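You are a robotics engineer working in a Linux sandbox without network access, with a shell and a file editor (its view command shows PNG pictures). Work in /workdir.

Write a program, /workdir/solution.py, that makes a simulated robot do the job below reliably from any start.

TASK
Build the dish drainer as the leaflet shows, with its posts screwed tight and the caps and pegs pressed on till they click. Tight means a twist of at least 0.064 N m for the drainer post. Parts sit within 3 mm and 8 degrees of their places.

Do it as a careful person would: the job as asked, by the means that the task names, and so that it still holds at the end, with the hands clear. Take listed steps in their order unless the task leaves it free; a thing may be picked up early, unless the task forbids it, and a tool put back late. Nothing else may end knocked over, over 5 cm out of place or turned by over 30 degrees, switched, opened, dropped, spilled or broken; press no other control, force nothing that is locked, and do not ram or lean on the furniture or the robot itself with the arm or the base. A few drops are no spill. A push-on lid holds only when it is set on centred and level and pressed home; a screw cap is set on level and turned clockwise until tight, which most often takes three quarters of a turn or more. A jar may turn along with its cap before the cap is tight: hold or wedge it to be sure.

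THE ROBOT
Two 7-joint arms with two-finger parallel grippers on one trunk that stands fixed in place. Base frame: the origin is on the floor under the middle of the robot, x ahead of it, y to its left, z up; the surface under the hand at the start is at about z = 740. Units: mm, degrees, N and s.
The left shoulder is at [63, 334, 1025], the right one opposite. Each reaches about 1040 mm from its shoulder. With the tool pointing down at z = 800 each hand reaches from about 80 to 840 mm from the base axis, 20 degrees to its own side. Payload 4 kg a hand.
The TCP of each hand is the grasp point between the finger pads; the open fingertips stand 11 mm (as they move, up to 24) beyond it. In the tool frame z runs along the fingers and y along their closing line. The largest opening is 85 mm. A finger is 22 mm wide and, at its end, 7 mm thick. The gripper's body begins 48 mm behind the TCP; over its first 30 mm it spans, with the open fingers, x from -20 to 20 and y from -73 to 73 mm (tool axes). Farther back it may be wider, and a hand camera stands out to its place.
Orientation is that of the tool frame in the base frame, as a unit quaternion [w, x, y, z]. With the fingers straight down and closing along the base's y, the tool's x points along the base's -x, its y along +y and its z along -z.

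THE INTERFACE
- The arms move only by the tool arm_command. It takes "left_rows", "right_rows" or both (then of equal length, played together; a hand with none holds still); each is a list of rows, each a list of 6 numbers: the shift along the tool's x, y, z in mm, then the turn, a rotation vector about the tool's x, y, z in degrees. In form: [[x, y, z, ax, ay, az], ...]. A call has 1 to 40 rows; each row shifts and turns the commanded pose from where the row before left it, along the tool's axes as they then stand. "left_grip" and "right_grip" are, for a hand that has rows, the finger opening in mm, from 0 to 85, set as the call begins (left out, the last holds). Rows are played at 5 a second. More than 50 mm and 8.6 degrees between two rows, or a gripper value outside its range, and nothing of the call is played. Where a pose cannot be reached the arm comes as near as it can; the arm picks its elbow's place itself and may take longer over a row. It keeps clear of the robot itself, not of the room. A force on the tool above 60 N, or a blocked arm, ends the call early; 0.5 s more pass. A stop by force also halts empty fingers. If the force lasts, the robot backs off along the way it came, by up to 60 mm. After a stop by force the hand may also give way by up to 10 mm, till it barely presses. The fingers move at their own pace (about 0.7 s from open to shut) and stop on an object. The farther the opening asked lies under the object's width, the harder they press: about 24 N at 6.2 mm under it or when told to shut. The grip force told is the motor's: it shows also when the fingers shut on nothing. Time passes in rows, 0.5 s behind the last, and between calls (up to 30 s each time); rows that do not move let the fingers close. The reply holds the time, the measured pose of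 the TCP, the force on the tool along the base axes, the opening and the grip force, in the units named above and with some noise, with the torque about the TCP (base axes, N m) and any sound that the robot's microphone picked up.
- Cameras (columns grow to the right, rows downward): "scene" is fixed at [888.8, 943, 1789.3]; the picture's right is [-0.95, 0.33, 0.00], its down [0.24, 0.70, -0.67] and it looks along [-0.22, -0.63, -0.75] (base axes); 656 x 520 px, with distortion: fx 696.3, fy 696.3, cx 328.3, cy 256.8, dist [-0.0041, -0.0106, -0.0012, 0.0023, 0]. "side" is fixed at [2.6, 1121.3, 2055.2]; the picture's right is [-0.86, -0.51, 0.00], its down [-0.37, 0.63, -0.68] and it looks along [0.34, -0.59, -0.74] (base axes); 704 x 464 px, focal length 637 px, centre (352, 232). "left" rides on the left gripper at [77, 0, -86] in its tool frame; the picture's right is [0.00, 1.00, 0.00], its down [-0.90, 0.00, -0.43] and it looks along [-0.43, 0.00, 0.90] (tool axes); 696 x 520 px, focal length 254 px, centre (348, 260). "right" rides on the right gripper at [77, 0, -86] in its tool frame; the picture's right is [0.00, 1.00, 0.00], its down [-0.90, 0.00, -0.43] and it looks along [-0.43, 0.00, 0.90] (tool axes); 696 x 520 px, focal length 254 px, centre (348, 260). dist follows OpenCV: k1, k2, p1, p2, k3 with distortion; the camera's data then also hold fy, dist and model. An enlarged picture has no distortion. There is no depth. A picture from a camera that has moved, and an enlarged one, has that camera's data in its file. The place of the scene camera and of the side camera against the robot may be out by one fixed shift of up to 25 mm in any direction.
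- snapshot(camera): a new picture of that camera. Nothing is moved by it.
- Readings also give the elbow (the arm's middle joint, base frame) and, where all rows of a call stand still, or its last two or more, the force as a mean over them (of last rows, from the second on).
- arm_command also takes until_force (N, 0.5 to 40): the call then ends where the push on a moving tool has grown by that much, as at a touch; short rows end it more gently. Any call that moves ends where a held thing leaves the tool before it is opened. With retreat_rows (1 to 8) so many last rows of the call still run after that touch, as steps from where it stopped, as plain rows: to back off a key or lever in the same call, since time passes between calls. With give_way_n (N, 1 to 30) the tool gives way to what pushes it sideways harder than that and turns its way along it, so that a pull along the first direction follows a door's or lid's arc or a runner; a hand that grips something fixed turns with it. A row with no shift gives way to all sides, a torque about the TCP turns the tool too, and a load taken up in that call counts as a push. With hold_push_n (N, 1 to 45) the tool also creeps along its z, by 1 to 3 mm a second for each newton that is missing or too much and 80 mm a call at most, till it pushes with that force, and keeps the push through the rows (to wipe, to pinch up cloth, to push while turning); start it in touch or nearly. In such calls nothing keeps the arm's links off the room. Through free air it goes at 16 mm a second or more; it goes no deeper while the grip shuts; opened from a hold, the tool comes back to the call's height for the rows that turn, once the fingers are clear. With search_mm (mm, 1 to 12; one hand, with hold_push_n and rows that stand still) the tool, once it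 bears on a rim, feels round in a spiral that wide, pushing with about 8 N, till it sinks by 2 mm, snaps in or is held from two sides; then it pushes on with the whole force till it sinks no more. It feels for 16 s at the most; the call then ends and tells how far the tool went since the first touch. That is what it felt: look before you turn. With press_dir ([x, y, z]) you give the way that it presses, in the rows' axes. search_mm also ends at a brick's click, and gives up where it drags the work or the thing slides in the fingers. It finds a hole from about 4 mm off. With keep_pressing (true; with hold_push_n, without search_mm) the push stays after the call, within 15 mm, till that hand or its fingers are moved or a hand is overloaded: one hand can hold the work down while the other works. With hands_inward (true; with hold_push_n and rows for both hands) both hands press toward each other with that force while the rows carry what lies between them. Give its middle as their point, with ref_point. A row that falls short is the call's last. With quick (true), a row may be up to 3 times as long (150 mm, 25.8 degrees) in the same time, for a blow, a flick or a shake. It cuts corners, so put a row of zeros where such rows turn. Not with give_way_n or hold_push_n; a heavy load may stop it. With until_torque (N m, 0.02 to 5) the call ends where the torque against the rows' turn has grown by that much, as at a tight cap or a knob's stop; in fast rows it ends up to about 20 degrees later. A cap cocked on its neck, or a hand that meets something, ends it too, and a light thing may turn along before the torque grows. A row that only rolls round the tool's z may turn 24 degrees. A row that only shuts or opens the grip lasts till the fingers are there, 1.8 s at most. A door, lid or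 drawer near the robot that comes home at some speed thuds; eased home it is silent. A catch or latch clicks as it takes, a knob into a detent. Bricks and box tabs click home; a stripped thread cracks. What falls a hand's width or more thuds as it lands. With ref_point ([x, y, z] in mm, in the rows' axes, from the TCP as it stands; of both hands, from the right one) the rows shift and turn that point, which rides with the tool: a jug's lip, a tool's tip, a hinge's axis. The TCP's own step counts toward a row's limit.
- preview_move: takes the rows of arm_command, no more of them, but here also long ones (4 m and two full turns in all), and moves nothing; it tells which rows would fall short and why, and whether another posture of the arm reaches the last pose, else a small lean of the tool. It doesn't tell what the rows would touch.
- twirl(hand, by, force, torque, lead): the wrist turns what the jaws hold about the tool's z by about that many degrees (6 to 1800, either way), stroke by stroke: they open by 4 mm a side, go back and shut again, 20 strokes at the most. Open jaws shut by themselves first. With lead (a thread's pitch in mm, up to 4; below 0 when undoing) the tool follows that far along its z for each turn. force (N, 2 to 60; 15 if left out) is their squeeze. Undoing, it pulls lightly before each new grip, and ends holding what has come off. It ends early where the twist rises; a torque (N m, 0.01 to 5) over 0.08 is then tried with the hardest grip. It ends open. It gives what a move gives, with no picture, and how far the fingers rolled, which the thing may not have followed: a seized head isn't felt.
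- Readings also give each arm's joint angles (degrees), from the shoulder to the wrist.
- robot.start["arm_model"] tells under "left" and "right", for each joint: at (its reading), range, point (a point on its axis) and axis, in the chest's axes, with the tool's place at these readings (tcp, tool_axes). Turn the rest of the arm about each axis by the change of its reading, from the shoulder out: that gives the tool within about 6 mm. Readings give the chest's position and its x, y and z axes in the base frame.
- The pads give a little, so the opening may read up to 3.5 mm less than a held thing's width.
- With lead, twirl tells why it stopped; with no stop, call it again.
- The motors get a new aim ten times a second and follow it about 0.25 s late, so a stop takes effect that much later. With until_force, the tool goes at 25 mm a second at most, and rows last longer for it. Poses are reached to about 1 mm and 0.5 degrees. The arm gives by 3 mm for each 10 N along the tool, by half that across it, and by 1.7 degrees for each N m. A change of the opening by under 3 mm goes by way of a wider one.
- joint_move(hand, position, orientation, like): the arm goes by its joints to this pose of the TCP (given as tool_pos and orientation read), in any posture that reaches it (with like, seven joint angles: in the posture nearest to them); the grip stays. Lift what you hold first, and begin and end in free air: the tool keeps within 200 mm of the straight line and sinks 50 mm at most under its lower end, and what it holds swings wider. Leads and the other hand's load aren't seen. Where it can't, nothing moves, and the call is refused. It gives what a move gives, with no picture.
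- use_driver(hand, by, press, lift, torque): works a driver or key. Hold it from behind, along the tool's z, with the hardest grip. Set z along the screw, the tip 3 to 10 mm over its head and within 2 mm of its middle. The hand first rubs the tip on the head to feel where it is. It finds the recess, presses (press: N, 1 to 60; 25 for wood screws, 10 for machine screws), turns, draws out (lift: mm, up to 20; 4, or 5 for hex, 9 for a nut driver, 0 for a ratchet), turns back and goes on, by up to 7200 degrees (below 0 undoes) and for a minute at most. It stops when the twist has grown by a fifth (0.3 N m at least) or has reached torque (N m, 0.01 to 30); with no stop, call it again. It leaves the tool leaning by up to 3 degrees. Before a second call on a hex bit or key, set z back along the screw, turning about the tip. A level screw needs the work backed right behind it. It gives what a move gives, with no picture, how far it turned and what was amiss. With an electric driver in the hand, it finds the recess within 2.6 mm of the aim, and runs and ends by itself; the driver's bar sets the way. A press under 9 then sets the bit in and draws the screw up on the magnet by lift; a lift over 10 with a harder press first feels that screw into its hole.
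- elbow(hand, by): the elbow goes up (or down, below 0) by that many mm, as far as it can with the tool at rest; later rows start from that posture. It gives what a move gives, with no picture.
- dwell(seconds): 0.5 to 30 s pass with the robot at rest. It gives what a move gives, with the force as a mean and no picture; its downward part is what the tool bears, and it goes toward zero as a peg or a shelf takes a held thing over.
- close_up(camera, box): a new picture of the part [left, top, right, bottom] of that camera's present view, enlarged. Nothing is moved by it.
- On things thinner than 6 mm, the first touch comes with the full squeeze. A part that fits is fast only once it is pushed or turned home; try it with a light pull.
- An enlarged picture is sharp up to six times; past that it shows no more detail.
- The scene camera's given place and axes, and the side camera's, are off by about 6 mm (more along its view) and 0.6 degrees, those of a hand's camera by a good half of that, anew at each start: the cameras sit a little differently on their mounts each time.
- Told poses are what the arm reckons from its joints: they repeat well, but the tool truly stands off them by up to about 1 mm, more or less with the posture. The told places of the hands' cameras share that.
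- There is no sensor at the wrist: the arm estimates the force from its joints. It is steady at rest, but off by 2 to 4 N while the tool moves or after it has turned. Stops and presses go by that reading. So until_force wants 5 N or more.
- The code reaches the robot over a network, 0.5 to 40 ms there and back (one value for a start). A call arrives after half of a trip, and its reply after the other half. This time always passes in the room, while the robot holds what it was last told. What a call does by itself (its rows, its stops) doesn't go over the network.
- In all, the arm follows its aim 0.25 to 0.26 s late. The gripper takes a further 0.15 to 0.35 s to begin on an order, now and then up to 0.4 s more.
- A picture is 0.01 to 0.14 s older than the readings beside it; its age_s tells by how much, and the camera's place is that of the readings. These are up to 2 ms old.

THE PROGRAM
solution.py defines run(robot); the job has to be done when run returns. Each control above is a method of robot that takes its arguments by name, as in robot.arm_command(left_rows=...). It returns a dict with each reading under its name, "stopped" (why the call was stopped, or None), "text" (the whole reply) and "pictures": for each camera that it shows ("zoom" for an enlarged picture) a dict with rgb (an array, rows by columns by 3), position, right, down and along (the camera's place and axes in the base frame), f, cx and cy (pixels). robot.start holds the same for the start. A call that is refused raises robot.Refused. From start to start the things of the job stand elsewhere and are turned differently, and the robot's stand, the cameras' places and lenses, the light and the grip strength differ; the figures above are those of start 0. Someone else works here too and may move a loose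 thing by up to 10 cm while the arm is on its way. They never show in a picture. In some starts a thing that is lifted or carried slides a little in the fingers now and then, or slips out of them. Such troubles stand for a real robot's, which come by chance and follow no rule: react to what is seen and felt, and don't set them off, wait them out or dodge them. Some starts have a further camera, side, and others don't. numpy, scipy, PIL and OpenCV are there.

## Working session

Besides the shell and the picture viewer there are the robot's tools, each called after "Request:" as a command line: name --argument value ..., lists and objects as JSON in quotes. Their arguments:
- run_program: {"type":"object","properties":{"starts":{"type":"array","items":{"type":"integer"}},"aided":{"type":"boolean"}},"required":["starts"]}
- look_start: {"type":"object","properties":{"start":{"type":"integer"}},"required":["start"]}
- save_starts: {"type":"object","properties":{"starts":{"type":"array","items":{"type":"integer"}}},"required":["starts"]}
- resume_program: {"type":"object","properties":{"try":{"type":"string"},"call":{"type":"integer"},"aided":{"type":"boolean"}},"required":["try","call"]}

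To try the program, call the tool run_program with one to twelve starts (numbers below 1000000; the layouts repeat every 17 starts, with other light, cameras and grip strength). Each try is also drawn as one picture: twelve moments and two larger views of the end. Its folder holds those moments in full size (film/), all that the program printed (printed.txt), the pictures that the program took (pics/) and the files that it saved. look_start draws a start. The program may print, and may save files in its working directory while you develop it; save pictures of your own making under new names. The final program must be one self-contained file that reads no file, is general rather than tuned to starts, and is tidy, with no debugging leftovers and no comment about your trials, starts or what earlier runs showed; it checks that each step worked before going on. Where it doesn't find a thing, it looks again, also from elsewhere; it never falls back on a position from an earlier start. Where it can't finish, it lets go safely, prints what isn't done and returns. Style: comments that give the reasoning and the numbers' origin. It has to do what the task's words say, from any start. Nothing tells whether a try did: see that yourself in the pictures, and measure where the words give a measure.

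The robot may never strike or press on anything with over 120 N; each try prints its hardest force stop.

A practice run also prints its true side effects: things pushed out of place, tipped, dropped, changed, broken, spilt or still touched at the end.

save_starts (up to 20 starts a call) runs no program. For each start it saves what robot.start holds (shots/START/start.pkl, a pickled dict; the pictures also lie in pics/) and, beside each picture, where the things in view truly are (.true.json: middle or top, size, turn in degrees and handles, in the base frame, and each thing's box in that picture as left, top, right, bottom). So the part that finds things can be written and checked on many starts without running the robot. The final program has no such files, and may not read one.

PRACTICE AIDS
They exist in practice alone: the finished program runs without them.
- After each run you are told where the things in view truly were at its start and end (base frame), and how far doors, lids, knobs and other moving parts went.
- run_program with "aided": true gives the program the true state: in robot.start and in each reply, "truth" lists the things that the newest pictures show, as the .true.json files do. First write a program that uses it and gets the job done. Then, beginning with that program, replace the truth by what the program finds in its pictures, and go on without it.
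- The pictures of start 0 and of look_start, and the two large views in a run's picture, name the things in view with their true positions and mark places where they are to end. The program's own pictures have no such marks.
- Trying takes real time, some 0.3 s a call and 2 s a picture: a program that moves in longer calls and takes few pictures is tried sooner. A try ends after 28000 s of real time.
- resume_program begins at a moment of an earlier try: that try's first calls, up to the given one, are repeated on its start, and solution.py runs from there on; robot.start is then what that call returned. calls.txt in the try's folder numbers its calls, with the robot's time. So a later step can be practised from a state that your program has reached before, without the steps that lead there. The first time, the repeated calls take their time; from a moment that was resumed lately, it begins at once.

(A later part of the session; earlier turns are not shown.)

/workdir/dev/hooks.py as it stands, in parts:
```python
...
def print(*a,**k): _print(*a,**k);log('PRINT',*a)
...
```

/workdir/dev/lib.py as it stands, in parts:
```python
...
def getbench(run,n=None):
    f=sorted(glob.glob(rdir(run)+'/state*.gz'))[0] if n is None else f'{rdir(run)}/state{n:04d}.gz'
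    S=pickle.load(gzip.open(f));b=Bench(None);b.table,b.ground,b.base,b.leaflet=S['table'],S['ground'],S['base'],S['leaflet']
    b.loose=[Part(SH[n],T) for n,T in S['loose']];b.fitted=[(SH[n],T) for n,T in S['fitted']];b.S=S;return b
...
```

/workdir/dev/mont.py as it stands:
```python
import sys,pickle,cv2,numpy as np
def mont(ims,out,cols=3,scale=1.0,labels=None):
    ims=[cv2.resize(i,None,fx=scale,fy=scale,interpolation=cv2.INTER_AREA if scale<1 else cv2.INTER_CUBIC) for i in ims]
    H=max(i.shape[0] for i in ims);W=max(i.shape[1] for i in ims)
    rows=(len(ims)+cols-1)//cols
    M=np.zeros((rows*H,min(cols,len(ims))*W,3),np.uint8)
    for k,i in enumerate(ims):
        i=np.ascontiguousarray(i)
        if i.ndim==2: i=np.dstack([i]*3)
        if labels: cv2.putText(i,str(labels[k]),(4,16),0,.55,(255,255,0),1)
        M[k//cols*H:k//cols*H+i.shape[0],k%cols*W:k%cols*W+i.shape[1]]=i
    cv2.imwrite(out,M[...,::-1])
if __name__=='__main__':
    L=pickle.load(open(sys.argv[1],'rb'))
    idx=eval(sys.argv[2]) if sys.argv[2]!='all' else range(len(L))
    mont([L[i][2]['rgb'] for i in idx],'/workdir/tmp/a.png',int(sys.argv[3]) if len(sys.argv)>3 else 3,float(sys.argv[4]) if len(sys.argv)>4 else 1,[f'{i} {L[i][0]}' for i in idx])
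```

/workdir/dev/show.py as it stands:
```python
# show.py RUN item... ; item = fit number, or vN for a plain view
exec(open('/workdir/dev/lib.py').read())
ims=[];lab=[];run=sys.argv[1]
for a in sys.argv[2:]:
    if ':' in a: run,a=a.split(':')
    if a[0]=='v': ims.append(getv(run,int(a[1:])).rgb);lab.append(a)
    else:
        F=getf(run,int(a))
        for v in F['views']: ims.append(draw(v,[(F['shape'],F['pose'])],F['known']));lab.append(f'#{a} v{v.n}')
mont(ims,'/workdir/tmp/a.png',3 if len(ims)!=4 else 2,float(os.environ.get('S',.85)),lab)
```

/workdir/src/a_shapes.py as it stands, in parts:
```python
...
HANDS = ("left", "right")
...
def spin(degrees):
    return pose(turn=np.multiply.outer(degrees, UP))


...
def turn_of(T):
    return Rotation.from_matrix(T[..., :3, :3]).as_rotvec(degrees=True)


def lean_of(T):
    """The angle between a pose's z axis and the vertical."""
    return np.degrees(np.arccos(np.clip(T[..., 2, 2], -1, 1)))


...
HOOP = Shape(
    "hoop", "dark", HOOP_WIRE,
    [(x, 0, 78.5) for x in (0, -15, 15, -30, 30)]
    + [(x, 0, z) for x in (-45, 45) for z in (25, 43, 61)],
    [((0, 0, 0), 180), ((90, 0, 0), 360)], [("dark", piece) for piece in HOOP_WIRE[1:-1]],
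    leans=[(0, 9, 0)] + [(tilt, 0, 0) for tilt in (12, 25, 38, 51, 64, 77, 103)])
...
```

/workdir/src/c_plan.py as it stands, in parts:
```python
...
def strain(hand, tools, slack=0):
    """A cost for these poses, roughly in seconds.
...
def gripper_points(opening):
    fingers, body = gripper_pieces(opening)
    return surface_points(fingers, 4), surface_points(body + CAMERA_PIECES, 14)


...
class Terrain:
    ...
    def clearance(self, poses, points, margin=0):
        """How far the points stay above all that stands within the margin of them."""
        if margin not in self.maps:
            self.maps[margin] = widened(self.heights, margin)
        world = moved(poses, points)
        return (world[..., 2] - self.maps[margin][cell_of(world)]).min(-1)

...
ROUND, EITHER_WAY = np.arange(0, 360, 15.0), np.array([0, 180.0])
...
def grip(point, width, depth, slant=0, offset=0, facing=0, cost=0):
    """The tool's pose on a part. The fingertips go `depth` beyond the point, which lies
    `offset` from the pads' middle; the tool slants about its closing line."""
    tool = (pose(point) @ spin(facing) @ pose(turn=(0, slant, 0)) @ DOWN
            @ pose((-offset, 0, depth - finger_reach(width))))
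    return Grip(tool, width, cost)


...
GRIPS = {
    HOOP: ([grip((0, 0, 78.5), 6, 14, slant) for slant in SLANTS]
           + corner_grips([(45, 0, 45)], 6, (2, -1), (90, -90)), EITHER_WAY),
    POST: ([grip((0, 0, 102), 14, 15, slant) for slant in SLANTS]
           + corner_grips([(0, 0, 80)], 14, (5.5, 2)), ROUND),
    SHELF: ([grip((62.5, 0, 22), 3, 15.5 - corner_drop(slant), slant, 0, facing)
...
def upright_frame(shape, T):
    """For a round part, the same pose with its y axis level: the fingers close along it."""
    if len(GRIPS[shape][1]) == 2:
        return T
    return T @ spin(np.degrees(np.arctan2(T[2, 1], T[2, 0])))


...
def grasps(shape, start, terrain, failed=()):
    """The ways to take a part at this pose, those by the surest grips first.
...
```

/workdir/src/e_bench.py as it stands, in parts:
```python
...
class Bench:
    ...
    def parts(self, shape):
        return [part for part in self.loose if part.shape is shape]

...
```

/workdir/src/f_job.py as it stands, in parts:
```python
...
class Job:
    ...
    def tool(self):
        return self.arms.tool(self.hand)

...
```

Request:
run_program --starts '[21,23,31,50]'

```text
start 21: the program ran to its end; ended at 1221 s after 844 calls; force stops 0; side effects: none; picture: runs/015_start21/film.png
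truly, at the start (base frame, mm): drainer base middle [397.0, -60.0, 753.0], turned 18.0 degrees; plate hoop middle [405.0, 324.0, 789.0], turned -90.0 degrees; plate hoop middle [405.0, 282.0, 789.0], turned -90.0 degrees; plate hoop middle [405.0, 240.0, 789.0], turned -90.0 degrees; plate hoop middle [405.0, 198.0, 789.0], turned -90.0 degrees; plate hoop middle [405.0, 156.0, 789.0], turned -90.0 degrees; drainer shelf middle [387.0, -345.0, 767.0], turned -103.0 degrees; cutlery cup middle [528.0, -487.0, 791.0], turned 126.0 degrees; drainer post middle [525.0, 323.0, 812.0], turned -90.0 degrees; ball cap middle [576.0, 270.0, 751.0], turned 122.0 degrees; drainer post middle [525.0, 268.0, 812.0], turned -90.0 degrees; ball cap middle [329.0, 396.0, 751.0], turned -76.0 degrees; drainer post middle [525.0, 213.0, 812.0], turned -90.0 degrees; ball cap middle [244.0, 107.0, 749.0], turned -37.0 degrees; drainer post middle [525.0, 158.0, 812.0], turned -90.0 degrees; ball cap middle [312.0, 195.0, 759.0], turned 152.0 degrees
truly, at the end (base frame, mm): drainer base middle [398.0, -61.0, 753.0], turned 17.0 degrees; plate hoop middle [385.0, -66.0, 793.0], turned -163.0 degrees; plate hoop middle [356.0, -75.0, 793.0], turned -163.0 degrees; plate hoop middle [326.0, -84.0, 793.0], turned -163.0 degrees; plate hoop middle [297.0, -93.0, 793.0], turned -163.0 degrees; plate hoop middle [267.0, -102.0, 793.0], turned -163.0 degrees; drainer shelf middle [485.0, -35.0, 879.0], turned 17.0 degrees; cutlery cup middle [484.0, -34.0, 853.0], turned 169.0 degrees; drainer post middle [411.0, 35.0, 822.0], turned -128.0 degrees; ball cap middle [556.0, -104.0, 883.0], turned -167.0 degrees; drainer post middle [463.0, -133.0, 822.0], turned -123.0 degrees; ball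 cap middle [411.0, 35.0, 883.0], turned -110.0 degrees; drainer post middle [504.0, 64.0, 822.0], turned -101.0 degrees; ball cap middle [463.0, -133.0, 883.0], turned -101.0 degrees; drainer post middle [556.0, -104.0, 822.0], turned -111.0 degrees; ball cap middle [504.0, 64.0, 883.0], turned 72.0 degrees
The dish drainer is built.
end t 1221 real 2453 calls 844

start 23: the program ran to its end; ended at 897 s after 633 calls; force stops 0; side effects: none; picture: runs/015_start23/film.png
truly, at the start (base frame, mm): drainer base middle [439.0, 19.0, 753.0], turned -91.0 degrees; plate hoop middle [405.0, 424.0, 789.0], turned -90.0 degrees; plate hoop middle [405.0, 382.0, 789.0], turned -90.0 degrees; plate hoop middle [405.0, 340.0, 789.0], turned -90.0 degrees; plate hoop middle [405.0, 298.0, 789.0], turned -90.0 degrees; plate hoop middle [405.0, 256.0, 789.0], turned -90.0 degrees; drainer shelf middle [415.0, -230.0, 767.0], turned -90.0 degrees; cutlery cup middle [261.0, -384.0, 783.0], turned 178.0 degrees; drainer post middle [525.0, 422.0, 812.0], turned -90.0 degrees; ball cap middle [341.0, 478.0, 749.0], turned -10.0 degrees; drainer post middle [525.0, 367.0, 812.0], turned -90.0 degrees; ball cap middle [232.0, 324.0, 751.0], turned 83.0 degrees; drainer post middle [525.0, 312.0, 812.0], turned -90.0 degrees; ball cap middle [579.0, 423.0, 751.0], turned 90.0 degrees; drainer post middle [525.0, 257.0, 812.0], turned -90.0 degrees; ball cap middle [454.0, 541.0, 751.0], turned -100.0 degrees
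truly, at the end (base frame, mm): drainer base middle [438.0, 18.0, 753.0], turned -91.0 degrees; plate hoop middle [438.0, 32.0, 793.0], turned -91.0 degrees; plate hoop middle [439.0, 63.0, 793.0], turned -91.0 degrees; plate hoop middle [440.0, 94.0, 793.0], turned -92.0 degrees; plate hoop middle [441.0, 125.0, 793.0], turned -91.0 degrees; plate hoop middle [442.0, 156.0, 793.0], turned -91.0 degrees; drainer shelf middle [437.0, -72.0, 879.0], turned -91.0 degrees; cutlery cup middle [261.0, -384.0, 783.0], turned 178.0 degrees; drainer post middle [525.0, -24.0, 822.0], turned -135.0 degrees; ball cap middle [341.0, 478.0, 749.0], turned -10.0 degrees; drainer post middle [349.0, -20.0, 822.0], turned -147.0 degrees; ball cap middle [232.0, 324.0, 751.0], turned 83.0 degrees; drainer post middle [523.0, -122.0, 822.0], turned -133.0 degrees; ball cap middle [579.0, 423.0, 751.0], turned 90.0 degrees; drainer post middle [347.0, -118.0, 822.0], turned -131.0 degrees; ball cap middle [454.0, 541.0, 751.0], turned -100.0 degrees
Setback: the left hand stopped in row 9 (left hand): the held thing left the tool; the commanded pose is now the measured one.
Setback: the right hand does not reach its goal.
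Setback: the right hand does not reach its goal.
Setback: the right hand does not reach its goal.
Setback: the right hand does not reach its goal.
Setback: the right hand does not reach its goal.
Setback: the right hand does not reach its goal.
Not done: cap 1, cap 2, cap 3, cap 4, peg 1, peg 2, cup 1, making sure of the clicks.
end t 897 real 1719 calls 633

start 31: the program ran to its end; ended at 404 s after 316 calls; force stops 0; side effects: none; picture: runs/015_start31/film.png
truly, at the start (base frame, mm): drainer base middle [498.0, -119.0, 753.0], turned -92.0 degrees; plate hoop middle [455.0, 274.0, 789.0], turned -90.0 degrees; plate hoop middle [455.0, 232.0, 789.0], turned -90.0 degrees; plate hoop middle [455.0, 190.0, 789.0], turned -90.0 degrees; plate hoop middle [455.0, 148.0, 789.0], turned -90.0 degrees; plate hoop middle [455.0, 106.0, 789.0], turned -90.0 degrees; drainer shelf middle [600.0, -467.0, 760.0], turned -158.0 degrees; cutlery cup middle [348.0, -640.0, 783.0], turned -115.0 degrees; drainer post middle [575.0, 272.0, 812.0], turned -90.0 degrees; ball cap middle [424.0, 71.0, 759.0], turned 111.0 degrees; drainer post middle [575.0, 217.0, 812.0], turned -90.0 degrees; ball cap middle [611.0, 229.0, 759.0], turned 86.0 degrees; drainer post middle [575.0, 162.0, 812.0], turned -90.0 degrees; ball cap middle [532.0, 262.0, 759.0], turned 129.0 degrees; drainer post middle [575.0, 107.0, 812.0], turned -90.0 degrees; ball cap middle [639.0, 180.0, 749.0], turned 179.0 degrees
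truly, at the end (base frame, mm): drainer base middle [498.0, -119.0, 753.0], turned -92.0 degrees; plate hoop middle [500.0, -74.0, 793.0], turned -92.0 degrees; plate hoop middle [600.0, 11.0, 756.0], turned -139.0 degrees; plate hoop middle [501.0, -45.0, 793.0], turned -92.0 degrees; plate hoop middle [502.0, -14.0, 793.0], turned -92.0 degrees; plate hoop middle [502.0, 19.0, 793.0], turned -92.0 degrees; drainer shelf middle [600.0, -467.0, 760.0], turned -158.0 degrees; cutlery cup middle [348.0, -640.0, 783.0], turned -115.0 degrees; drainer post middle [575.0, 273.0, 812.0], turned -90.0 degrees; ball cap middle [424.0, 71.0, 759.0], turned 111.0 degrees; drainer post middle [575.0, 218.0, 812.0], turned -90.0 degrees; ball cap middle [611.0, 229.0, 759.0], turned 86.0 degrees; drainer post middle [575.0, 163.0, 812.0], turned -90.0 degrees; ball cap middle [532.0, 262.0, 759.0], turned 129.0 degrees; drainer post middle [575.0, 108.0, 812.0], turned -90.0 degrees; ball cap middle [639.0, 180.0, 749.0], turned 179.0 degrees
Setback: the left hand stopped in row 8 (left hand): the held thing left the tool; the commanded pose is now the measured one.
Setback: no grip takes the hoop to its place.
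Setback: no grip takes the hoop to its place.
Setback: no grip takes the hoop to its place.
Setback: no grip takes the hoop to its place.
Setback: no grip takes the hoop to its place.
Setback: no grip takes the hoop to its place.
Not done: hoop 5, post 1, post 2, post 3, post 4, shelf 1, cap 1, cap 2, cap 3, cap 4, peg 1, peg 2, cup 1, making sure of the clicks.
end t 404 real 726 calls 316

start 50: the program ran to its end; ended at 34 s after 28 calls; force stops 0; side effects: none; picture: runs/015_start50/film.png
truly, at the start (base frame, mm): drainer base middle [535.0, -20.0, 753.0], turned -90.0 degrees; plate hoop middle [505.0, 374.0, 789.0], turned -90.0 degrees; plate hoop middle [505.0, 332.0, 789.0], turned -90.0 degrees; plate hoop middle [505.0, 290.0, 789.0], turned -90.0 degrees; plate hoop middle [505.0, 248.0, 789.0], turned -90.0 degrees; plate hoop middle [505.0, 206.0, 789.0], turned -90.0 degrees; drainer shelf middle [500.0, -320.0, 767.0], turned -98.0 degrees; cutlery cup middle [778.0, -449.0, 783.0], turned 123.0 degrees; drainer post middle [625.0, 373.0, 812.0], turned -90.0 degrees; ball cap middle [461.0, 155.0, 749.0], turned -3.0 degrees; drainer post middle [625.0, 318.0, 812.0], turned -90.0 degrees; ball cap middle [335.0, 225.0, 749.0], turned 90.0 degrees; drainer post middle [625.0, 263.0, 812.0], turned -90.0 degrees; ball cap middle [395.0, 99.0, 751.0], turned 148.0 degrees; drainer post middle [625.0, 208.0, 812.0], turned -90.0 degrees; ball cap middle [357.0, -5.0, 751.0], turned -158.0 degrees
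truly, at the end (base frame, mm): drainer base middle [535.0, -20.0, 753.0], turned -90.0 degrees; plate hoop middle [505.0, 374.0, 789.0], turned -90.0 degrees; plate hoop middle [505.0, 332.0, 789.0], turned -90.0 degrees; plate hoop middle [505.0, 290.0, 789.0], turned -90.0 degrees; plate hoop middle [505.0, 248.0, 789.0], turned -90.0 degrees; plate hoop middle [505.0, 206.0, 789.0], turned -90.0 degrees; drainer shelf middle [500.0, -320.0, 767.0], turned -98.0 degrees; cutlery cup middle [778.0, -449.0, 783.0], turned 123.0 degrees; drainer post middle [625.0, 373.0, 812.0], turned -90.0 degrees; ball cap middle [461.0, 155.0, 749.0], turned -3.0 degrees; drainer post middle [625.0, 318.0, 812.0], turned -90.0 degrees; ball cap middle [335.0, 225.0, 749.0], turned 90.0 degrees; drainer post middle [625.0, 263.0, 812.0], turned -90.0 degrees; ball cap middle [395.0, 99.0, 751.0], turned 148.0 degrees; drainer post middle [625.0, 208.0, 812.0], turned -90.0 degrees; ball cap middle [357.0, -5.0, 751.0], turned -158.0 degrees
  return _methods._mean(a, axis=axis, dtype=dtype,
  ret = ret.dtype.type(ret / rcount)
~~~~~~~^^^^^^^^^^^^^^^^^^^^
  File "solution.py", line 429, in find_edges
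    step, strength = edge_strength(view, line, uv - half * normals, uv + half * normals)
                     ~~~~~~~~~~~~~^^^^^^^^^^^^^^^^^^^^^^^^^^^^^^^^^^^^^^^^^^^^^^^^^^^^^^
  File "solution.py", line 415, in edge_strength
    inside, outside, colours = view.sample(inside), view.sample(outside), line.colours[:, None]
                               ~~~~~~~~~~~^^^^^^^^
  File "solution.py", line 311, in sample
    return cv2.remap(self.signs, uv.astype(np.float32), None, cv2.INTER_LINEAR,
           ~~~~~~~~~^^^^^^^^^^^^^^^^^^^^^^^^^^^^^^^^^^^^^^^^^^^^^^^^^^^^^^^^^^^
                     borderMode=cv2.BORDER_REPLICATE)
                     ^^^^^^^^^^^^^^^^^^^^^^^^^^^^^^^^
cv2.error: OpenCV(4.12.0) /io/opencv/modules/imgproc/src/imgwarp.cpp:1703: error: (-215:Assertion failed) !_map1.empty() in function 'remap'


end t 34 real 57 calls 28
```

View /workdir/runs/015_start21/film.png

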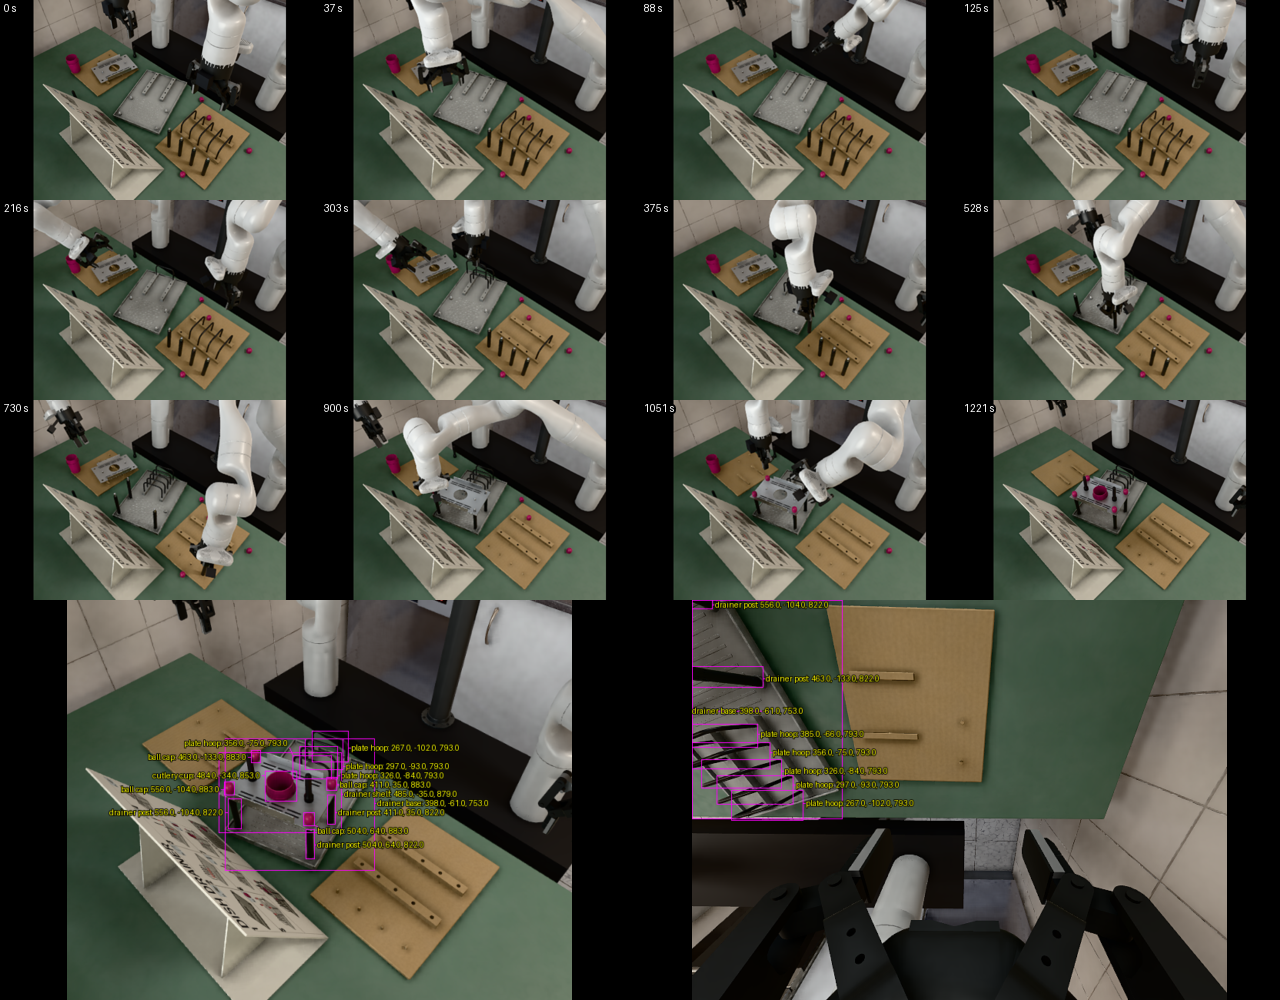

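```bash
cd /workdir; tail -45 runs/015_start50/log.txt | cut -c1-200 | grep -v travel | head -50; grep -n "PRINT\|====" runs/015_start31/log.txt | cut -c1-150;  grep -n "PRINT\|====" runs/015_start23/log.txt | cut -c1-150 | tail -15
```

```text
  28   33.8   > find_drainer True [535.5 -17.5 739.8] [ -0.    0.1 -89.6] 
  28   33.8   fit#1 calibrate base [9] a0.00 n0 c [535.5 -17.5 753.5] lean 0.1 d [0. 0. 0.] [-0.  0. -0.]
  28   33.8   fit#2 calibrate base [12] a1.00 n68 c [537.2 -21.4 753. ] lean 0.0 d [ 1.7 -3.9 -0.5] [-0.  -0.1 -0. ]
  28   33.8   fit#3 calibrate base [17] a0.94 n183 c [535.5 -17.5 753.5] lean 0.1 d [-0.   0.   0.1] [ 0.  0. -0.]
  28   33.8   fit#4 calibrate base [20] a0.00 n0 c [535.5 -17.5 753.5] lean 0.1 d [0. 0. 0.] [-0.  0. -0.]
  28   33.8   fit#5 calibrate base [23] a0.98 n64 c [535.6 -21.1 751.1] lean 0.1 d [ 0.  -3.6 -2.4] [ 0.   0.  -0.7]
  28   33.8   fit#6 calibrate base [28] a0.91 n178 c [534.2 -22.2 749.1] lean 0.2 d [-1.3 -4.7 -4.4] [-0.3 -0.1 -0.5]
  28   33.8 Traceback (most recent call last):
  File "solution.py", line 2007, in run
    try: _run(robot)
         ~~~~^^^^^^^
  File "solution.py", line 1900, in run
    left = Job(robot).build()
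  File "solution.py", line 1892, in build
    while tasks and self.persist(tasks[0][1]):
                    ~~~~~~~~~~~~^^^^^^^^^^^^^
  File "solution.py", line 1996, in persist
    r=_persist(s,action)
  File "solution.py", line 1873, in persist
    action()
    ~~~~~~^^
  File "solution.py", line 1312, in survey
    if self.find_drainer(views, area) and self.calibrate(views) and self.map_table(views):
                                          ~~~~~~~~~~~~~~^^^^^^^
  File "solution.py", line 1337, in calibrate
    self.base = calibrate(sightings)
                ~~~~~~~~~^^^^^^^^^^^
  File "solution.py", line 591, in calibrate
    uv, found = find_edges(view, line, T, 1.2)
                ~~~~~~~~~~^^^^^^^^^^^^^^^^^^^^
  File "solution.py", line 429, in find_edges
    step, strength = edge_strength(view, line, uv - half * normals, uv + half * normals)
                     ~~~~~~~~~~~~~^^^^^^^^^^^^^^^^^^^^^^^^^^^^^^^^^^^^^^^^^^^^^^^^^^^^^^
  File "solution.py", line 415, in edge_strength
    inside, outside, colours = view.sample(inside), view.sample(outside), line.colours[:, None]
                               ~~~~~~~~~~~^^^^^^^^
  File "solution.py", line 311, in sample
    return cv2.remap(self.signs, uv.astype(np.float32), None, cv2.INTER_LINEAR,
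           ~~~~~~~~~^^^^^^^^^^^^^^^^^^^^^^^^^^^^^^^^^^^^^^^^^^^^^^^^^^^^^^^^^^^
                     borderMode=cv2.BORDER_REPLICATE)
                     ^^^^^^^^^^^^^^^^^^^^^^^^^^^^^^^^
cv2.error: OpenCV(4.12.0) /io/opencv/modules/imgproc/src/imgwarp.cpp:1703: error: (-215:Assertion failed) !_map1.empty() in function 'remap'


  28   33.8 PRINT end t 34 real 57 calls 28
109:  73   93.7 ==== install hoop 0 real 188
180: 108  160.1 ==== install hoop 1 real 285
230: 141  193.0 ==== install hoop 2 real 351
280: 174  224.8 ==== install hoop 3 real 418
301: 189  243.8 PRINT Setback: the left hand stopped in row 8 (left hand): the held thing left the tool; the commanded pose is now the measured one.
302: 189  243.8 ==== install hoop 3 real 447
363: 230  288.2 ==== install hoop 4 real 535
392: 251  319.9 PRINT Setback: no grip takes the hoop to its place.
393: 251  319.9 ==== install hoop 4 real 591
411: 263  333.4 PRINT Setback: no grip takes the hoop to its place.
412: 263  333.4 ==== install hoop 4 real 610
431: 275  350.4 PRINT Setback: no grip takes the hoop to its place.
432: 275  350.4 ==== install hoop 4 real 638
450: 287  362.4 PRINT Setback: no grip takes the hoop to its place.
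451: 287  362.4 ==== install hoop 4 real 658
470: 299  377.5 PRINT Setback: no grip takes the hoop to its place.
471: 299  377.5 ==== install hoop 4 real 691
489: 311  397.1 PRINT Setback: no grip takes the hoop to its place.
495: 316  404.4 PRINT Not done: hoop 5, post 1, post 2, post 3, post 4, shelf 1, cap 1, cap 2, cap 3, cap 4, peg 1, peg 2, cup 1, making sure of the c
496: 316  404.4 PRINT end t 404 real 726 calls 316
778: 557  819.4 ==== install shelf 9 real 1593
846: 593  859.2 ==== install cap 10 real 1674
853: 599  866.8 PRINT Setback: the right hand does not reach its goal.
854: 599  866.8 ==== install cap 10 real 1684
861: 605  871.5 PRINT Setback: the right hand does not reach its goal.
862: 605  871.5 ==== install cap 10 real 1690
869: 611  876.3 PRINT Setback: the right hand does not reach its goal.
870: 611  876.3 ==== install cap 10 real 1696
877: 617  881.0 PRINT Setback: the right hand does not reach its goal.
878: 617  881.0 ==== install cap 10 real 1701
885: 623  885.8 PRINT Setback: the right hand does not reach its goal.
886: 623  885.8 ==== install cap 10 real 1707
893: 629  890.5 PRINT Setback: the right hand does not reach its goal.
898: 633  896.9 PRINT Not done: cap 1, cap 2, cap 3, cap 4, peg 1, peg 2, cup 1, making sure of the clicks.
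899: 633  896.9 PRINT end t 897 real 1719 calls 633
```

```bash
cd /workdir; python3 dev/lg.py 015_start23 580 606 a | cut -c1-250; echo; python3 dev/lg.py 015_start31 184 252 | cut -c1-200
```

```text
581  fit#134 base_in drainer [579] a0.88 n44 c [438.5 16.3 750.5] lean 0.0 d [0.6 -0.3 -0.4] [-0. 0. -0.]
581  fit#135 base_in drainer [581] a0.79 n277 c [437.1 17. 751.3] lean 0.0 d [-0.8 0.3 0.4] [-0. 0. -0.1]
581  fit#136 look_at_held shelf [580, 581] a0.59 n270 c [438.9 -74.9 921.3] lean 1.4 d [2.7 1.6 -0.1] [1.5 -0.1 0.2]
581  fit#143 slid shelf [580, 581] a0.96 n446 c [436.5 -73.9 913.3] lean 2.0 d [1.9 0.7 8. ] [-1.9 12. -0.1] (+)
582 r settle/carry 3 [434.1 -135.1 928.6] y179 t[2. 0.] F [-1.6, 1.1, -2.1] w 3.1 32.8 j7 -16 ey -225
583 r settle/carry 2 [434.5 -135.2 927.7] y179 t[2. 0.] F [-1.1, 0.9, -2.1] w 3.1 32.3 j7 -16 ey -224
584 r lower/insert 10 [434.7 -135.3 905.1] y179 t[2. 0.] F [0.6, 0.1, 4.1] w 3.1 33.3 j7 -15 ey -218
585 r press/insert 10 {'hold_push_n': 5} [434.8 -135.2 905.2] y179 t[2. 0.] F [-0.4, -0.8, 3.2] w 3.1 32.3 j7 -15 ey -218
588  fit#152 base_in drainer [586] a0.89 n75 c [438.3 16.2 750.6] lean 0.0 d [-0.2 -0.1 -0.3] [-0. 0. 0.]
588  fit#153 base_in drainer [588] a0.83 n228 c [437.1 17. 751.3] lean 0.0 d [-1.4 0.7 0.4] [0. 0. -0.1]
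588  fit#154 look_at_held shelf [587, 588] a0.96 n492 c [436.8 -72.7 880. ] lean 0.2 d [0.2 0.2 -0.1] [-0. -0.1 -0. ]
588  > sits insert True [0.5 1.2 0.1]
589 r set_fingers/let_go 1 {'right_grip': 17.0} [434.7 -135.4 905.2] y179 t[2. 0.] F [-0.4, -1.1, 1.2] w 16.8 0.1 j7 -16 ey -217
590 r settle/rise 5 [434.4 -135.8 949. ] y179 t[2. 0.] F [-1.0, 0.2, -0.5] w 16.8 0.1 j7 -18 ey -232
593  fit#155 base_in drainer [591] a0.83 n100 c [438.2 16.2 750.8] lean 0.0 d [-0.1 -0. -0.1] [-0. 0. -0.1]
593  fit#156 base_in drainer [593] a0.86 n237 c [437.1 16.9 751.3] lean 0.0 d [-1.2 0.7 0.4] [0. 0. -0.1]
593  fit#157 confirm shelf [592, 593] a0.96 n479 c [436.7 -73. 879.9] lean 0.2 d [0.7 -0.2 1. ] [-0.2 0. 0.1]
593  > sits confirm True [0.8 1. 0.2]
593 ==== install cap 10 real 1674
594 r travel/move 6 {'right_grip': 85.0} [232.4 194.6 898.7] y-130 t[0. -0.] F [0.3, -0.5, 1.6] w 85.0 0.1 j7 -19 ey -73 !! right hand out of reach, approached as far as the arm can: row 6 (row 6: the arm would meet the other arm;
595 r travel/move elbow [232.4 194.6 898.8] y-130 t[0. -0.] F [0.2, -0.6, 1.5] w 85.0 0.0 j7 -19 ey -73 !! right hand out of reach, approached as far as the arm can: row 1
596 r travel/move 1 {'right_grip': 85.0} [232.4 194.6 898.8] y-130 t[0. -0.] F [0.2, -0.6, 1.7] w 85.0 0.0 j7 -19 ey -73 !! right hand out of reach, approached as far as the arm can: row 1 (row 1: the arm would meet the other arm;
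597 r travel/move elbow [232.5 194.5 898.8] y-130 t[0. -0.] F [0.4, -0.6, 1.6] w 85.0 0.1 j7 -19 ey -73 !! right hand out of reach, approached as far as the arm can: row 1
598 r travel/move 1 {'right_grip': 85.0} [232.4 194.5 898.8] y-130 t[0. -0.] F [0.3, -0.4, 1.7] w 85.0 0.1 j7 -19 ey -73 !! right hand out of reach, approached as far as the arm can: row 1 (row 1: the arm would meet the other arm;
599 r travel/move elbow [232.4 194.6 898.8] y-130 t[0. -0.] F [0.3, -0.5, 1.5] w 85.0 0.0 j7 -19 ey -73 !! right hand out of reach, approached as far as the arm can: row 1
599 PRINT Setback: the right hand does not reach its goal.
599 ==== install cap 10 real 1684
600 r travel/move 1 {'right_grip': 85.0} [232.5 194.6 898.8] y-130 t[0. -0.] F [-0.2, -0.2, 1.3] w 85.0 0.0 j7 -19 ey -73 !! right hand out of reach, approached as far as the arm can: row 1 (row 1: the arm would meet the other arm
601 r travel/move elbow [232.4 194.6 898.8] y-130 t[0. -0.] F [-0.2, -0.2, 1.4] w 85.0 0.1 j7 -19 ey -73 !! right hand out of reach, approached as far as the arm can: row 1
602 r travel/move 1 {'right_grip': 85.0} [232.4 194.5 898.8] y-130 t[0. -0.] F [-0.1, -0.3, 1.5] w 85.0 0.1 j7 -19 ey -73 !! right hand out of reach, approached as far as the arm can: row 1 (row 1: the arm would meet the other arm
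603 r travel/move elbow [232.5 194.6 898.8] y-130 t[0. -0.] F [-0.2, -0.5, 1.5] w 85.0 0.1 j7 -19 ey -73 !! right hand out of reach, approached as far as the arm can: row 1
604 r travel/move 1 {'right_grip': 85.0} [232.4 194.6 898.8] y-130 t[0. -0.] F [-0.4, -0.6, 1.5] w 85.0 0.1 j7 -19 ey -73 !! right hand out of reach, approached as far as the arm can: row 1 (row 1: the arm would meet the other arm
605 r travel/move elbow [232.4 194.5 898.8] y-130 t[0. -0.] F [-0.3, -0.6, 1.3] w 85.0 0.0 j7 -19 ey -73 !! right hand out of reach, approached as far as the arm can: row 1
605 PRINT Setback: the right hand does not reach its goal.
605 ==== install cap 10 real 1690
606 r travel/move 1 {'right_grip': 85.0} [232.4 194.6 898.8] y-130 t[0. -0.] F [-0.3, -0.6, 1.5] w 85.0 0.1 j7 -19 ey -73 !! right hand out of reach, approached as far as the arm can: row 1 (row 1: the arm would meet the other arm

185 l lower/take 7 [457.9 231.6 835.6] y-180 t[0. 0.] F [-1.0, -1.5, -0.1] w 26.0 0.1
186 l set_fingers/take 1 {'left_grip': 0.0} [457.9 231.6 835.8] y-180 t[-0. 0.] F [-0.2, -2.0, 0.2] w 5.7 23.2
187 l take/take 5 [457.4 231.5 859.7] y-180 t[-0. 0.] F [-0.7, -2.0, -0.6] w 5.7 23.0
189 l travel/move 8 [500.6 -76.4 939.1] y178 t[1. 0.] F [-0.2, -2.2, -0.4] w 0.0 19.8 !! stop8: the held thing left the tool
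189 PRINT Setback: the left hand stop8: the held thing left the tool.
189 ==== install hoop 3 real 447
190 l set_fingers/let_go 1 {'left_grip': 20.0} [500.4 -75.6 939.3] y178 t[1. 0.] F [0.3, -1.5, -0.8] w 20.0 0.1
197  fit#64 examine hoop [194, 197] a0.11 n30 c [497.5 -74.4 782.3] lean 9.6 d [-2.7 1.6 1.5] [-0.9 -9.8 0. ]
197  find hoop True [194, 197] 4s a0.65 n113 c[489.7 15.3 805. ] lean 22
197  > examine True hoop c[489.7 15.3 805. ] lean 22 yaw -1
203  fit#65 examine hoop [200, 203] a0.92 n271 c [456.1 273.9 787.4] lean 0.3 d [-0. 0.9 0.7] [0.6 0.1 0.2]
203  > examine True hoop c[456.1 273.9 788.7] lean 0 yaw 0
203  > sits install False [352.1 -4. 0. ]
203  > plan ('left', (4.6), True, '[456.1 273.9 836.5] y-180 t[-0. 0.]', '[-0. 0. 88.5] [0. 180. 0.]', 20) 0s
206  fit#66 take hoop [206] a0.98 n136 c [457.8 274.1 788.5] lean 0.1 d [1.7 0.2 -0.2] [0.1 -0.1 0.1]
208 l lower/take 7 [457.4 274.2 836.2] y-180 t[-0. 0.] F [0.1, -0.2, 1.3] w 26.0 0.0
209 l set_fingers/take 1 {'left_grip': 0.0} [457.7 274. 836.4] y-180 t[-0. -0.] F [0.6, -0.5, 0.4] w 5.7 22.8
210 l take/take 5 [457.9 273.6 860.5] y-180 t[-0. -0.] F [1.1, -1.0, 0.2] w 5.7 22.7
218  fit#69 look_at_held hoop [217, 218] a0.89 n135 c [498.4 -74.9 830.3] lean 0.4 d [-2. -0.1 2.5] [-0.1 -0.4 -0. ]
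220 l lower/insert 9 [502.6 -75.2 841.5] y179 t[-0. -0.] F [-0.4, 0.3, -3.1] w 5.7 23.0
221 l press/insert 10 {'hold_push_n': 12} [502.6 -77.4 840.3] y179 t[-0. -0.] F [-3.8, -0.8, 11.0] w 5.7 23.1
224  fit#72 look_at_held hoop [223, 224] a0.90 n134 c [500.9 -76.3 789.9] lean 1.8 d [-0.6 -1.2 0.2] [2.2 -0.1 -0.1]
224  > sits insert True [0.4 -2.3 1.8]
225 l set_fingers/let_go 1 {'left_grip': 20.0} [502.5 -77.3 840.4] y179 t[-0. -0.] F [-1.6, 0.1, -0.5] w 20.0 0.0
230  fit#75 confirm hoop [229, 230] a0.92 n207 c [501. -74.9 791. ] lean 0.0 d [-0. 0.4 -1.7] [-0. -0. -0.]
230  > sits confirm True [0.4 -1.7 0. ]
230 ==== install hoop 4 real 535
236  fit#76 examine hoop [233, 236] a0.20 n42 c [491.4 18.3 807.7] lean 21.8 d [1.7 3. 2.8] [-1.3 7.1 6.9]
236  find hoop True [233, 236] 4s a0.47 n91 c[491.4 -14.6 763.4] lean 68
236  > examine False hoop c[489.7 15.3 805. ] lean 22 yaw -1
245  find hoop True [239, 242, 245] 8s a0.70 n219 c[599. 9.4 755.8] lean 106 | a0.50 n37 c[258.4 1. 798.4] lean 57 | a0.49 n35 c[254.4 22.1 795.9] lean 57
251  fit#77 examine hoop [248, 251] a0.85 n315 c [599.7 9.8 755.5] lean 104.2 d [0.7 0.5 -0.3] [0.8 -1.7 0.4]
251  > examine True hoop c[599.7 9.8 755.7] lean 104 yaw 111
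251  > sits install False [120.5 13.7 104.2]
251 PRINT Setback: no grip takes the hoop to its place.
251 ==== install hoop 4 real 591
```

```bash
cd /workdir; grep -n "PRINT" runs/015_start23/log.txt | head -2; cat dev/lib.py
```

```text
582: 402  564.3 PRINT Setback: the left hand stopped in row 9 (left hand): the held thing left the tool; the commanded pose is now the measured one.
853: 599  866.8 PRINT Setback: the right hand does not reach its goal.
import pickle,json,time,sys,glob,gzip,os
for f in sorted(glob.glob('/workdir/src/[a-f]_*.py')): exec(compile(open(f).read(),f,'exec'))
sys.path.insert(0,'/workdir/dev')
from mont import mont
np.set_printoptions(precision=2,suppress=True,linewidth=170)
SH={s.name:s for s in (BASE,HOOP,POST,CAP,PEG,CUP,SHELF,LEAFLET)}
def rdir(run): return glob.glob(f'/workdir/runs/{run}*')[0]
def getv(run,n):
    d=pickle.load(open(f'{rdir(run)}/v/{n:04d}.pkl','rb'));v=View.__new__(View);v.__dict__=d
    l=Lens();l.__dict__=d['lens'];v.lens=l;resign(v);return v
def getf(run,k):
    F=pickle.load(open(f'{rdir(run)}/f/{k:04d}.pkl','rb'));V=[]
    for n,told,extra,err in F['views']:
        v=getv(run,n);v.told=told;v.hand_pieces=v.hand_pieces[:len(v.hand_pieces)]+list(extra);v.lens.error=err;V.append(v)
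    F['views']=V;F['shape']=SH.get(F['shape']) or Shape('x','dark',[TRAY],marks=F['marks'],screens=F.get('screens',()));F['known']=[k.astype(float) for k in F['known']];return F
def draw(view,items,known=(),mask=True):
    im=view.rgb.copy()
    if mask:
        for c in cv2.findContours(view.fingers,cv2.RETR_LIST,cv2.CHAIN_APPROX_NONE)[0]: cv2.drawContours(im,[c],-1,(0,120,255),1)
    for shape,T in items:
        line=outline(shape,T,view,known)
        if len(line.points)<2: continue
        e,ok=find_edges(view,line,T,1.2)
        for u,k in zip(view.project(moved(T,line.points)),ok): cv2.circle(im,tuple(int(round(v)) for v in u),1,(0,255,0) if k else (255,255,0),-1)
    return im
def truth(s):
    D={}
    for f in glob.glob(f'/workdir/shots/{s%17}/pics/*.true.json'):
        for t in json.load(open(f))['things']: D[(t['name'],tuple(t['centre']))]=t
    return list(D.values())
def getbench(run,n=None):
    f=sorted(glob.glob(rdir(run)+'/state*.gz'))[0] if n is None else f'{rdir(run)}/state{n:04d}.gz'
    S=pickle.load(gzip.open(f));b=Bench(None);b.table,b.ground,b.base,b.leaflet=S['table'],S['ground'],S['base'],S['leaflet']
    b.loose=[Part(SH[n],T) for n,T in S['loose']];b.fitted=[(SH[n],T) for n,T in S['fitted']];b.S=S;return b
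def survey_views(run):
    b=getbench(run);V=[]
    for f in sorted(glob.glob(rdir(run)+'/v/*.pkl')):
        n=int(os.path.basename(f)[:4])
        if n>b.S['n']: break
        v=getv(run,n);v.lens.__dict__.update(b.S['lenses'][v.hand]);V.append(v)
    return b,V
RUNS14=['014_start17','014_start20','014_start24','014_start33']
def resign(v):
    light,red,warm=v.layers();v.signs=np.dstack([-light,(red-warm/2)/(light+12),red])
```

```bash
cd /workdir; python3 dev/show.py 015_start31 77 v194 v197 v233 v236
```

```text
(no output)
```

View /workdir/tmp/a.png

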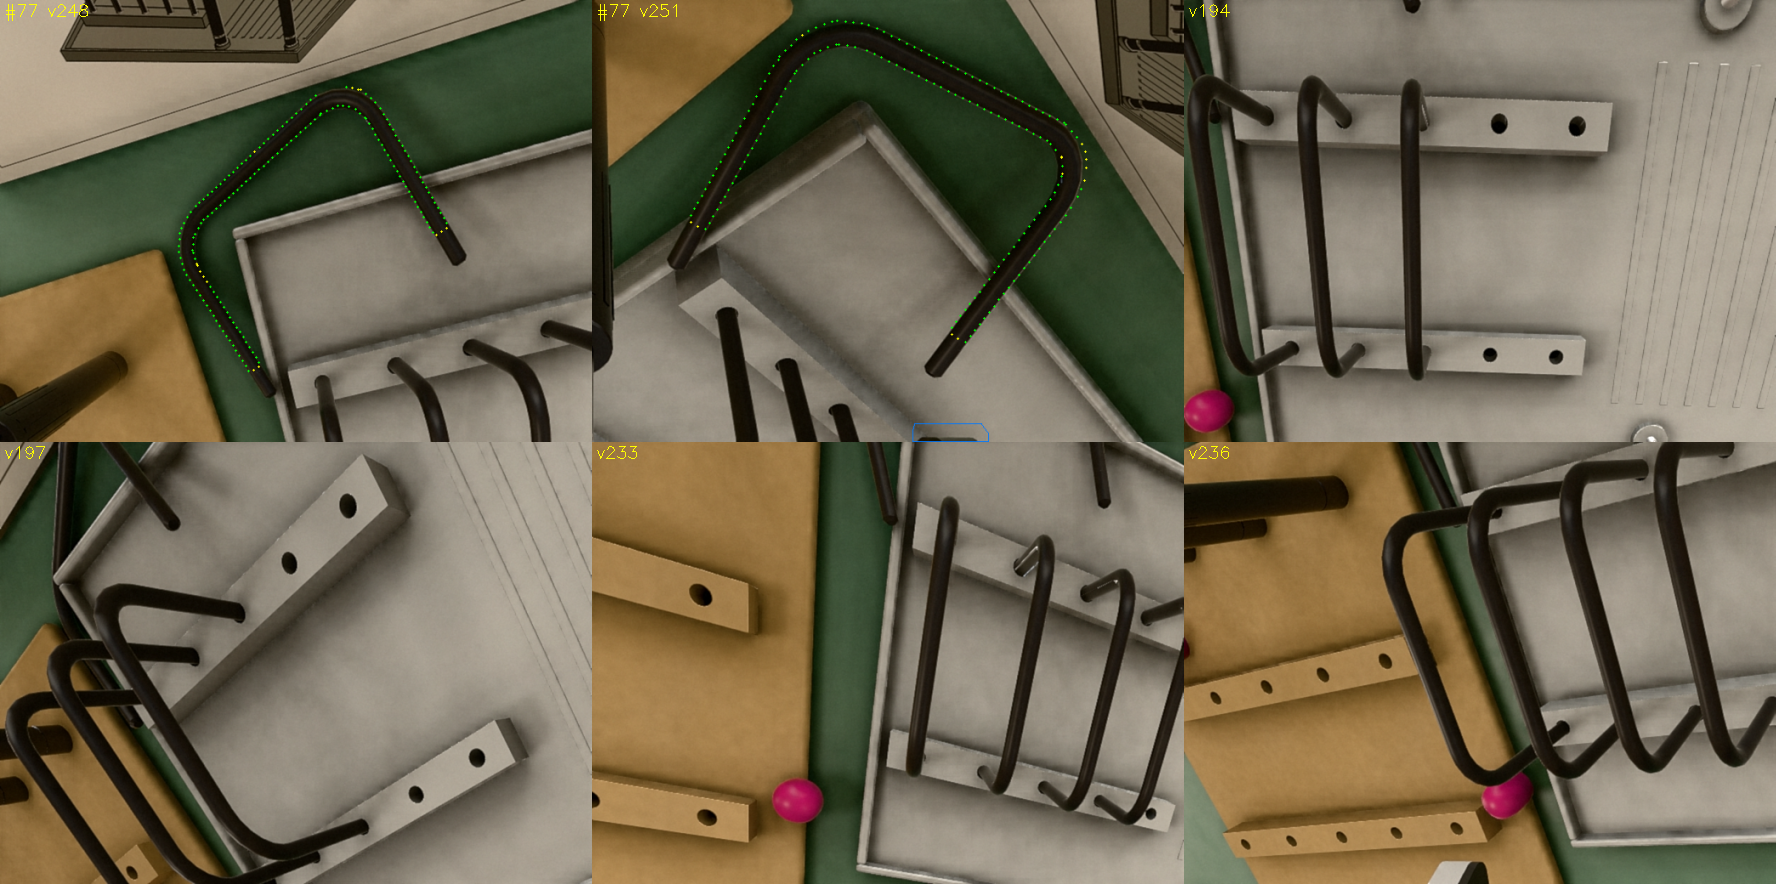

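```bash
cd /workdir; python3 dev/lg.py 015_start23 392 440 | cut -c1-200 | head -50; grep -n "^ 57[0-9].* l \|^ 58[0-9].* l " runs/015_start23/log.txt | tail -3 | cut -c1-220
```

```text
393  fit#106 examine post [390, 393] a0.97 n88 c [524.7 366.4 811.7] lean 0.6 d [-0.1 -0.1 -1.5] [0.3 0.4 -0.6]
393  > examine True post c[524.7 366.4 812. ] lean 0 yaw -1
393  > sits install False [425.3 -10. 0. ]
393  > plan ('left', (2.1), True, '[524.7 366.4 859. ] y-136 t[-0. 0.]', '[-0. 0. 111.] [0. 180. 0.]', 20) 0s
396  fit#107 take post [396] a0.96 n53 c [525.3 366.6 812. ] lean 0.3 d [0.7 0.2 -0. ] [-0.2 0.3 0. ]
398 l lower/take 11 [524.9 366.7 858.6] y-136 t[-0. 0.] F [-0.6, 0.5, 1.8] w 33.9 0.1
399 l set_fingers/take 1 {'left_grip': 0.0} [525. 366.7 858.8] y-136 t[-0. 0.] F [-0.5, 0.8, 1.7] w 13.6 37.2
400 l take/take 5 [524.7 366.1 882.9] y-136 t[-0. 0.] F [-0.7, -0.2, -0.1] w 13.6 37.1
402 l travel/move 11 [407.8 105.7 963.2] y-176 t[0. -0.] F [0.2, 0.0, 1.6] w 0.0 28.5 !! heard: thud | stop9: the held thing left the tool
402 PRINT Setback: the left hand stop9: the held thing left the tool.
402 ==== install post 7 real 1088
403 l set_fingers/let_go 1 {'left_grip': 28.0} [409.4 108.4 963.5] y-176 t[0. -0.] F [-0.6, 0.2, 1.9] w 28.0 0.0
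410  fit#108 examine post [407, 410] a0.08 n4 c [410.3 105.6 804.3] lean 3.9 d [1.7 0. 0.3] [3.1 2.9 0.2]
410  find post True [407, 410] 2s a0.48 n63 c[466.4 69.2 762.6] lean 90
410  > examine False post c[408.5 105.5 804. ] lean 0 yaw -41
419  find post True [413, 416, 419] 4s a0.85 n167 c[475. 255.5 812. ] lean 0 | a0.41 n43 c[205.1 172.3 747.7] lean 90
425  fit#109 examine post [422, 425] a0.94 n80 c [474.9 255.4 811.3] lean 0.5 d [-0.1 -0.1 -0.8] [-0.6 -0. -2. ]
425  > examine True post c[474.9 255.4 812. ] lean 0 yaw -2
431  fit#110 examine post [428, 431] a0.93 n81 c [474.9 255.7 812.3] lean 0.2 d [0. 0.3 0.3] [-0.1 -0.2 -1.1]
431  > examine True post c[474.9 255.7 812. ] lean 0 yaw -3
431  > sits install False [304. -10.1 0. ]
431  > plan ('left', (1.5), True, '[474.9 255.7 859. ] y-138 t[-0. 0.]', '[-0. 0. 111.] [0. 180. 0.]', 20) 0s
434  fit#111 take post [434] a0.85 n47 c [475. 256. 812.] lean 0.4 d [0.1 0.3 -0. ] [-0.2 0.3 0. ]
436 l lower/take 11 [475.3 256. 858.1] y-138 t[-0. 0.] F [-0.2, 0.4, 1.1] w 34.3 0.1
437 l set_fingers/take 1 {'left_grip': 0.0} [475.3 256. 858.3] y-138 t[-0. 0.] F [0.1, 0.4, 1.2] w 14.0 37.2
438 l take/take 5 [475.8 256.3 882.4] y-138 t[-0. 0.] F [-0.3, -1.0, -0.7] w 14.0 36.5
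803: 577  845.6 l travel/move 5 {'left_grip': 85.0} [ 536.1  149.5 1027.8] y165 t[-34.  10.] F [0.1, 0.8, -0.5] w 85.0 0.1 j7 36 ey 228 
804: 578  846.8 l travel/move 3  [ 535.1  147.  1027.1] y165 t[-35.   9.] F [0.8, 0.6, -1.3] w 85.0 0.2 j7 37 ey 229 
```

```bash
cd /workdir; cat > dev/t30.py <<'E'
exec(open('/workdir/dev/lib.py').read())
b=getbench('015_start31',251)
part=b.parts(HOOP)[0];print(part.pose)
terrain=b.terrain(part)
G=list(grasps(HOOP,part.pose,terrain))
print(len(G))
for g in G[:10]: print(g.hand,g.least,g.gap,g.costs,g.grip.tool[:3,3],turn_of(g.grip.tool))
starts=upright_frame(HOOP,part.pose)@spin(EITHER_WAY)
for e in GRIPS[HOOP][0]:
    picks=starts@e.tool
    for p in picks:
        if abs(p[2,1])<.3 and lean_of(p)>130 and abs(e.cost-7)<.1:
            print(p[:3,3],'tilt %.0f'%(180-lean_of(p)),[strain(h,p[None]) for h in HANDS],[terrain.clearance(p,x,m) for x,m in zip(gripper_points(14),(0,8))])
print(b.leaflet)
E
python3 dev/t30.py
```

```text
[[ -0.36   0.19   0.91 562.55]
 [  0.93   0.19   0.32  -3.25]
 [ -0.11   0.96  -0.25 765.73]
 [  0.     0.     0.     1.  ]]
0
[602.62  60.45 763.91] tilt 50 [array([inf]), array([inf])] [np.float64(-12.361279621299673), np.float64(-175.5239174262723)]
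[634.72 -23.04 773.9 ] tilt 50 [array([inf]), array([inf])] [np.float64(-0.4402081888989642), np.float64(-214.7734701058232)]
[634.72 -23.04 773.9 ] tilt 50 [array([inf]), array([inf])] [np.float64(-2.282264114940631), np.float64(-140.42860923419516)]
[602.62  60.45 763.91] tilt 50 [array([inf]), array([inf])] [np.float64(-9.460178764131228), np.float64(-115.02091978802355)]
[598.48  59.31 767.71] tilt 35 [array([5.49]), array([inf])] [np.float64(-8.405678339361089), np.float64(-102.66207630998565)]
[630.58 -24.18 777.7 ] tilt 35 [array([inf]), array([inf])] [np.float64(-1.495470959964905), np.float64(-150.1145462714719)]
[630.58 -24.18 777.7 ] tilt 35 [array([inf]), array([inf])] [np.float64(-2.8645301967263777), np.float64(-73.33739062556458)]
[598.48  59.31 767.71] tilt 35 [array([7.8]), array([inf])] [np.float64(-8.405678339361202), np.float64(-86.64274895613596)]
[591.86  57.14 770.83] tilt 16 [array([0.61]), array([inf])] [np.float64(-9.843193380935304), np.float64(-87.54560116513471)]
[623.96 -26.35 780.82] tilt 16 [array([0.91]), array([inf])] [np.float64(-2.931826333570257), np.float64(-72.35555457808027)]
[623.96 -26.35 780.82] tilt 16 [array([2.84]), array([inf])] [np.float64(-2.931826333570257), np.float64(7.34027626061129)]
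[591.86  57.14 770.83] tilt 16 [array([2.9]), array([inf])] [np.float64(-9.843193380935304), np.float64(-73.74579272638823)]
[576.43  50.92 768.45] tilt 31 [array([3.92]), array([2.45])] [np.float64(-16.10619537205389), np.float64(-33.332319906053385)]
[608.53 -32.57 778.44] tilt 31 [array([3.15]), array([inf])] [np.float64(-9.195133500469979), np.float64(-18.481093035356707)]
[608.53 -32.57 778.44] tilt 31 [array([2.45]), array([inf])] [np.float64(-9.195133500470092), np.float64(-35.30846146413364)]
[576.43  50.92 768.45] tilt 31 [array([2.45]), array([2.73])] [np.float64(-16.301610466227203), np.float64(-41.98987847962928)]
[[  1.     0.02   0.   649.22]
 [ -0.02   1.    -0.   -83.9 ]
 [ -0.     0.     1.   743.97]
 [  0.     0.     0.     1.  ]]
```

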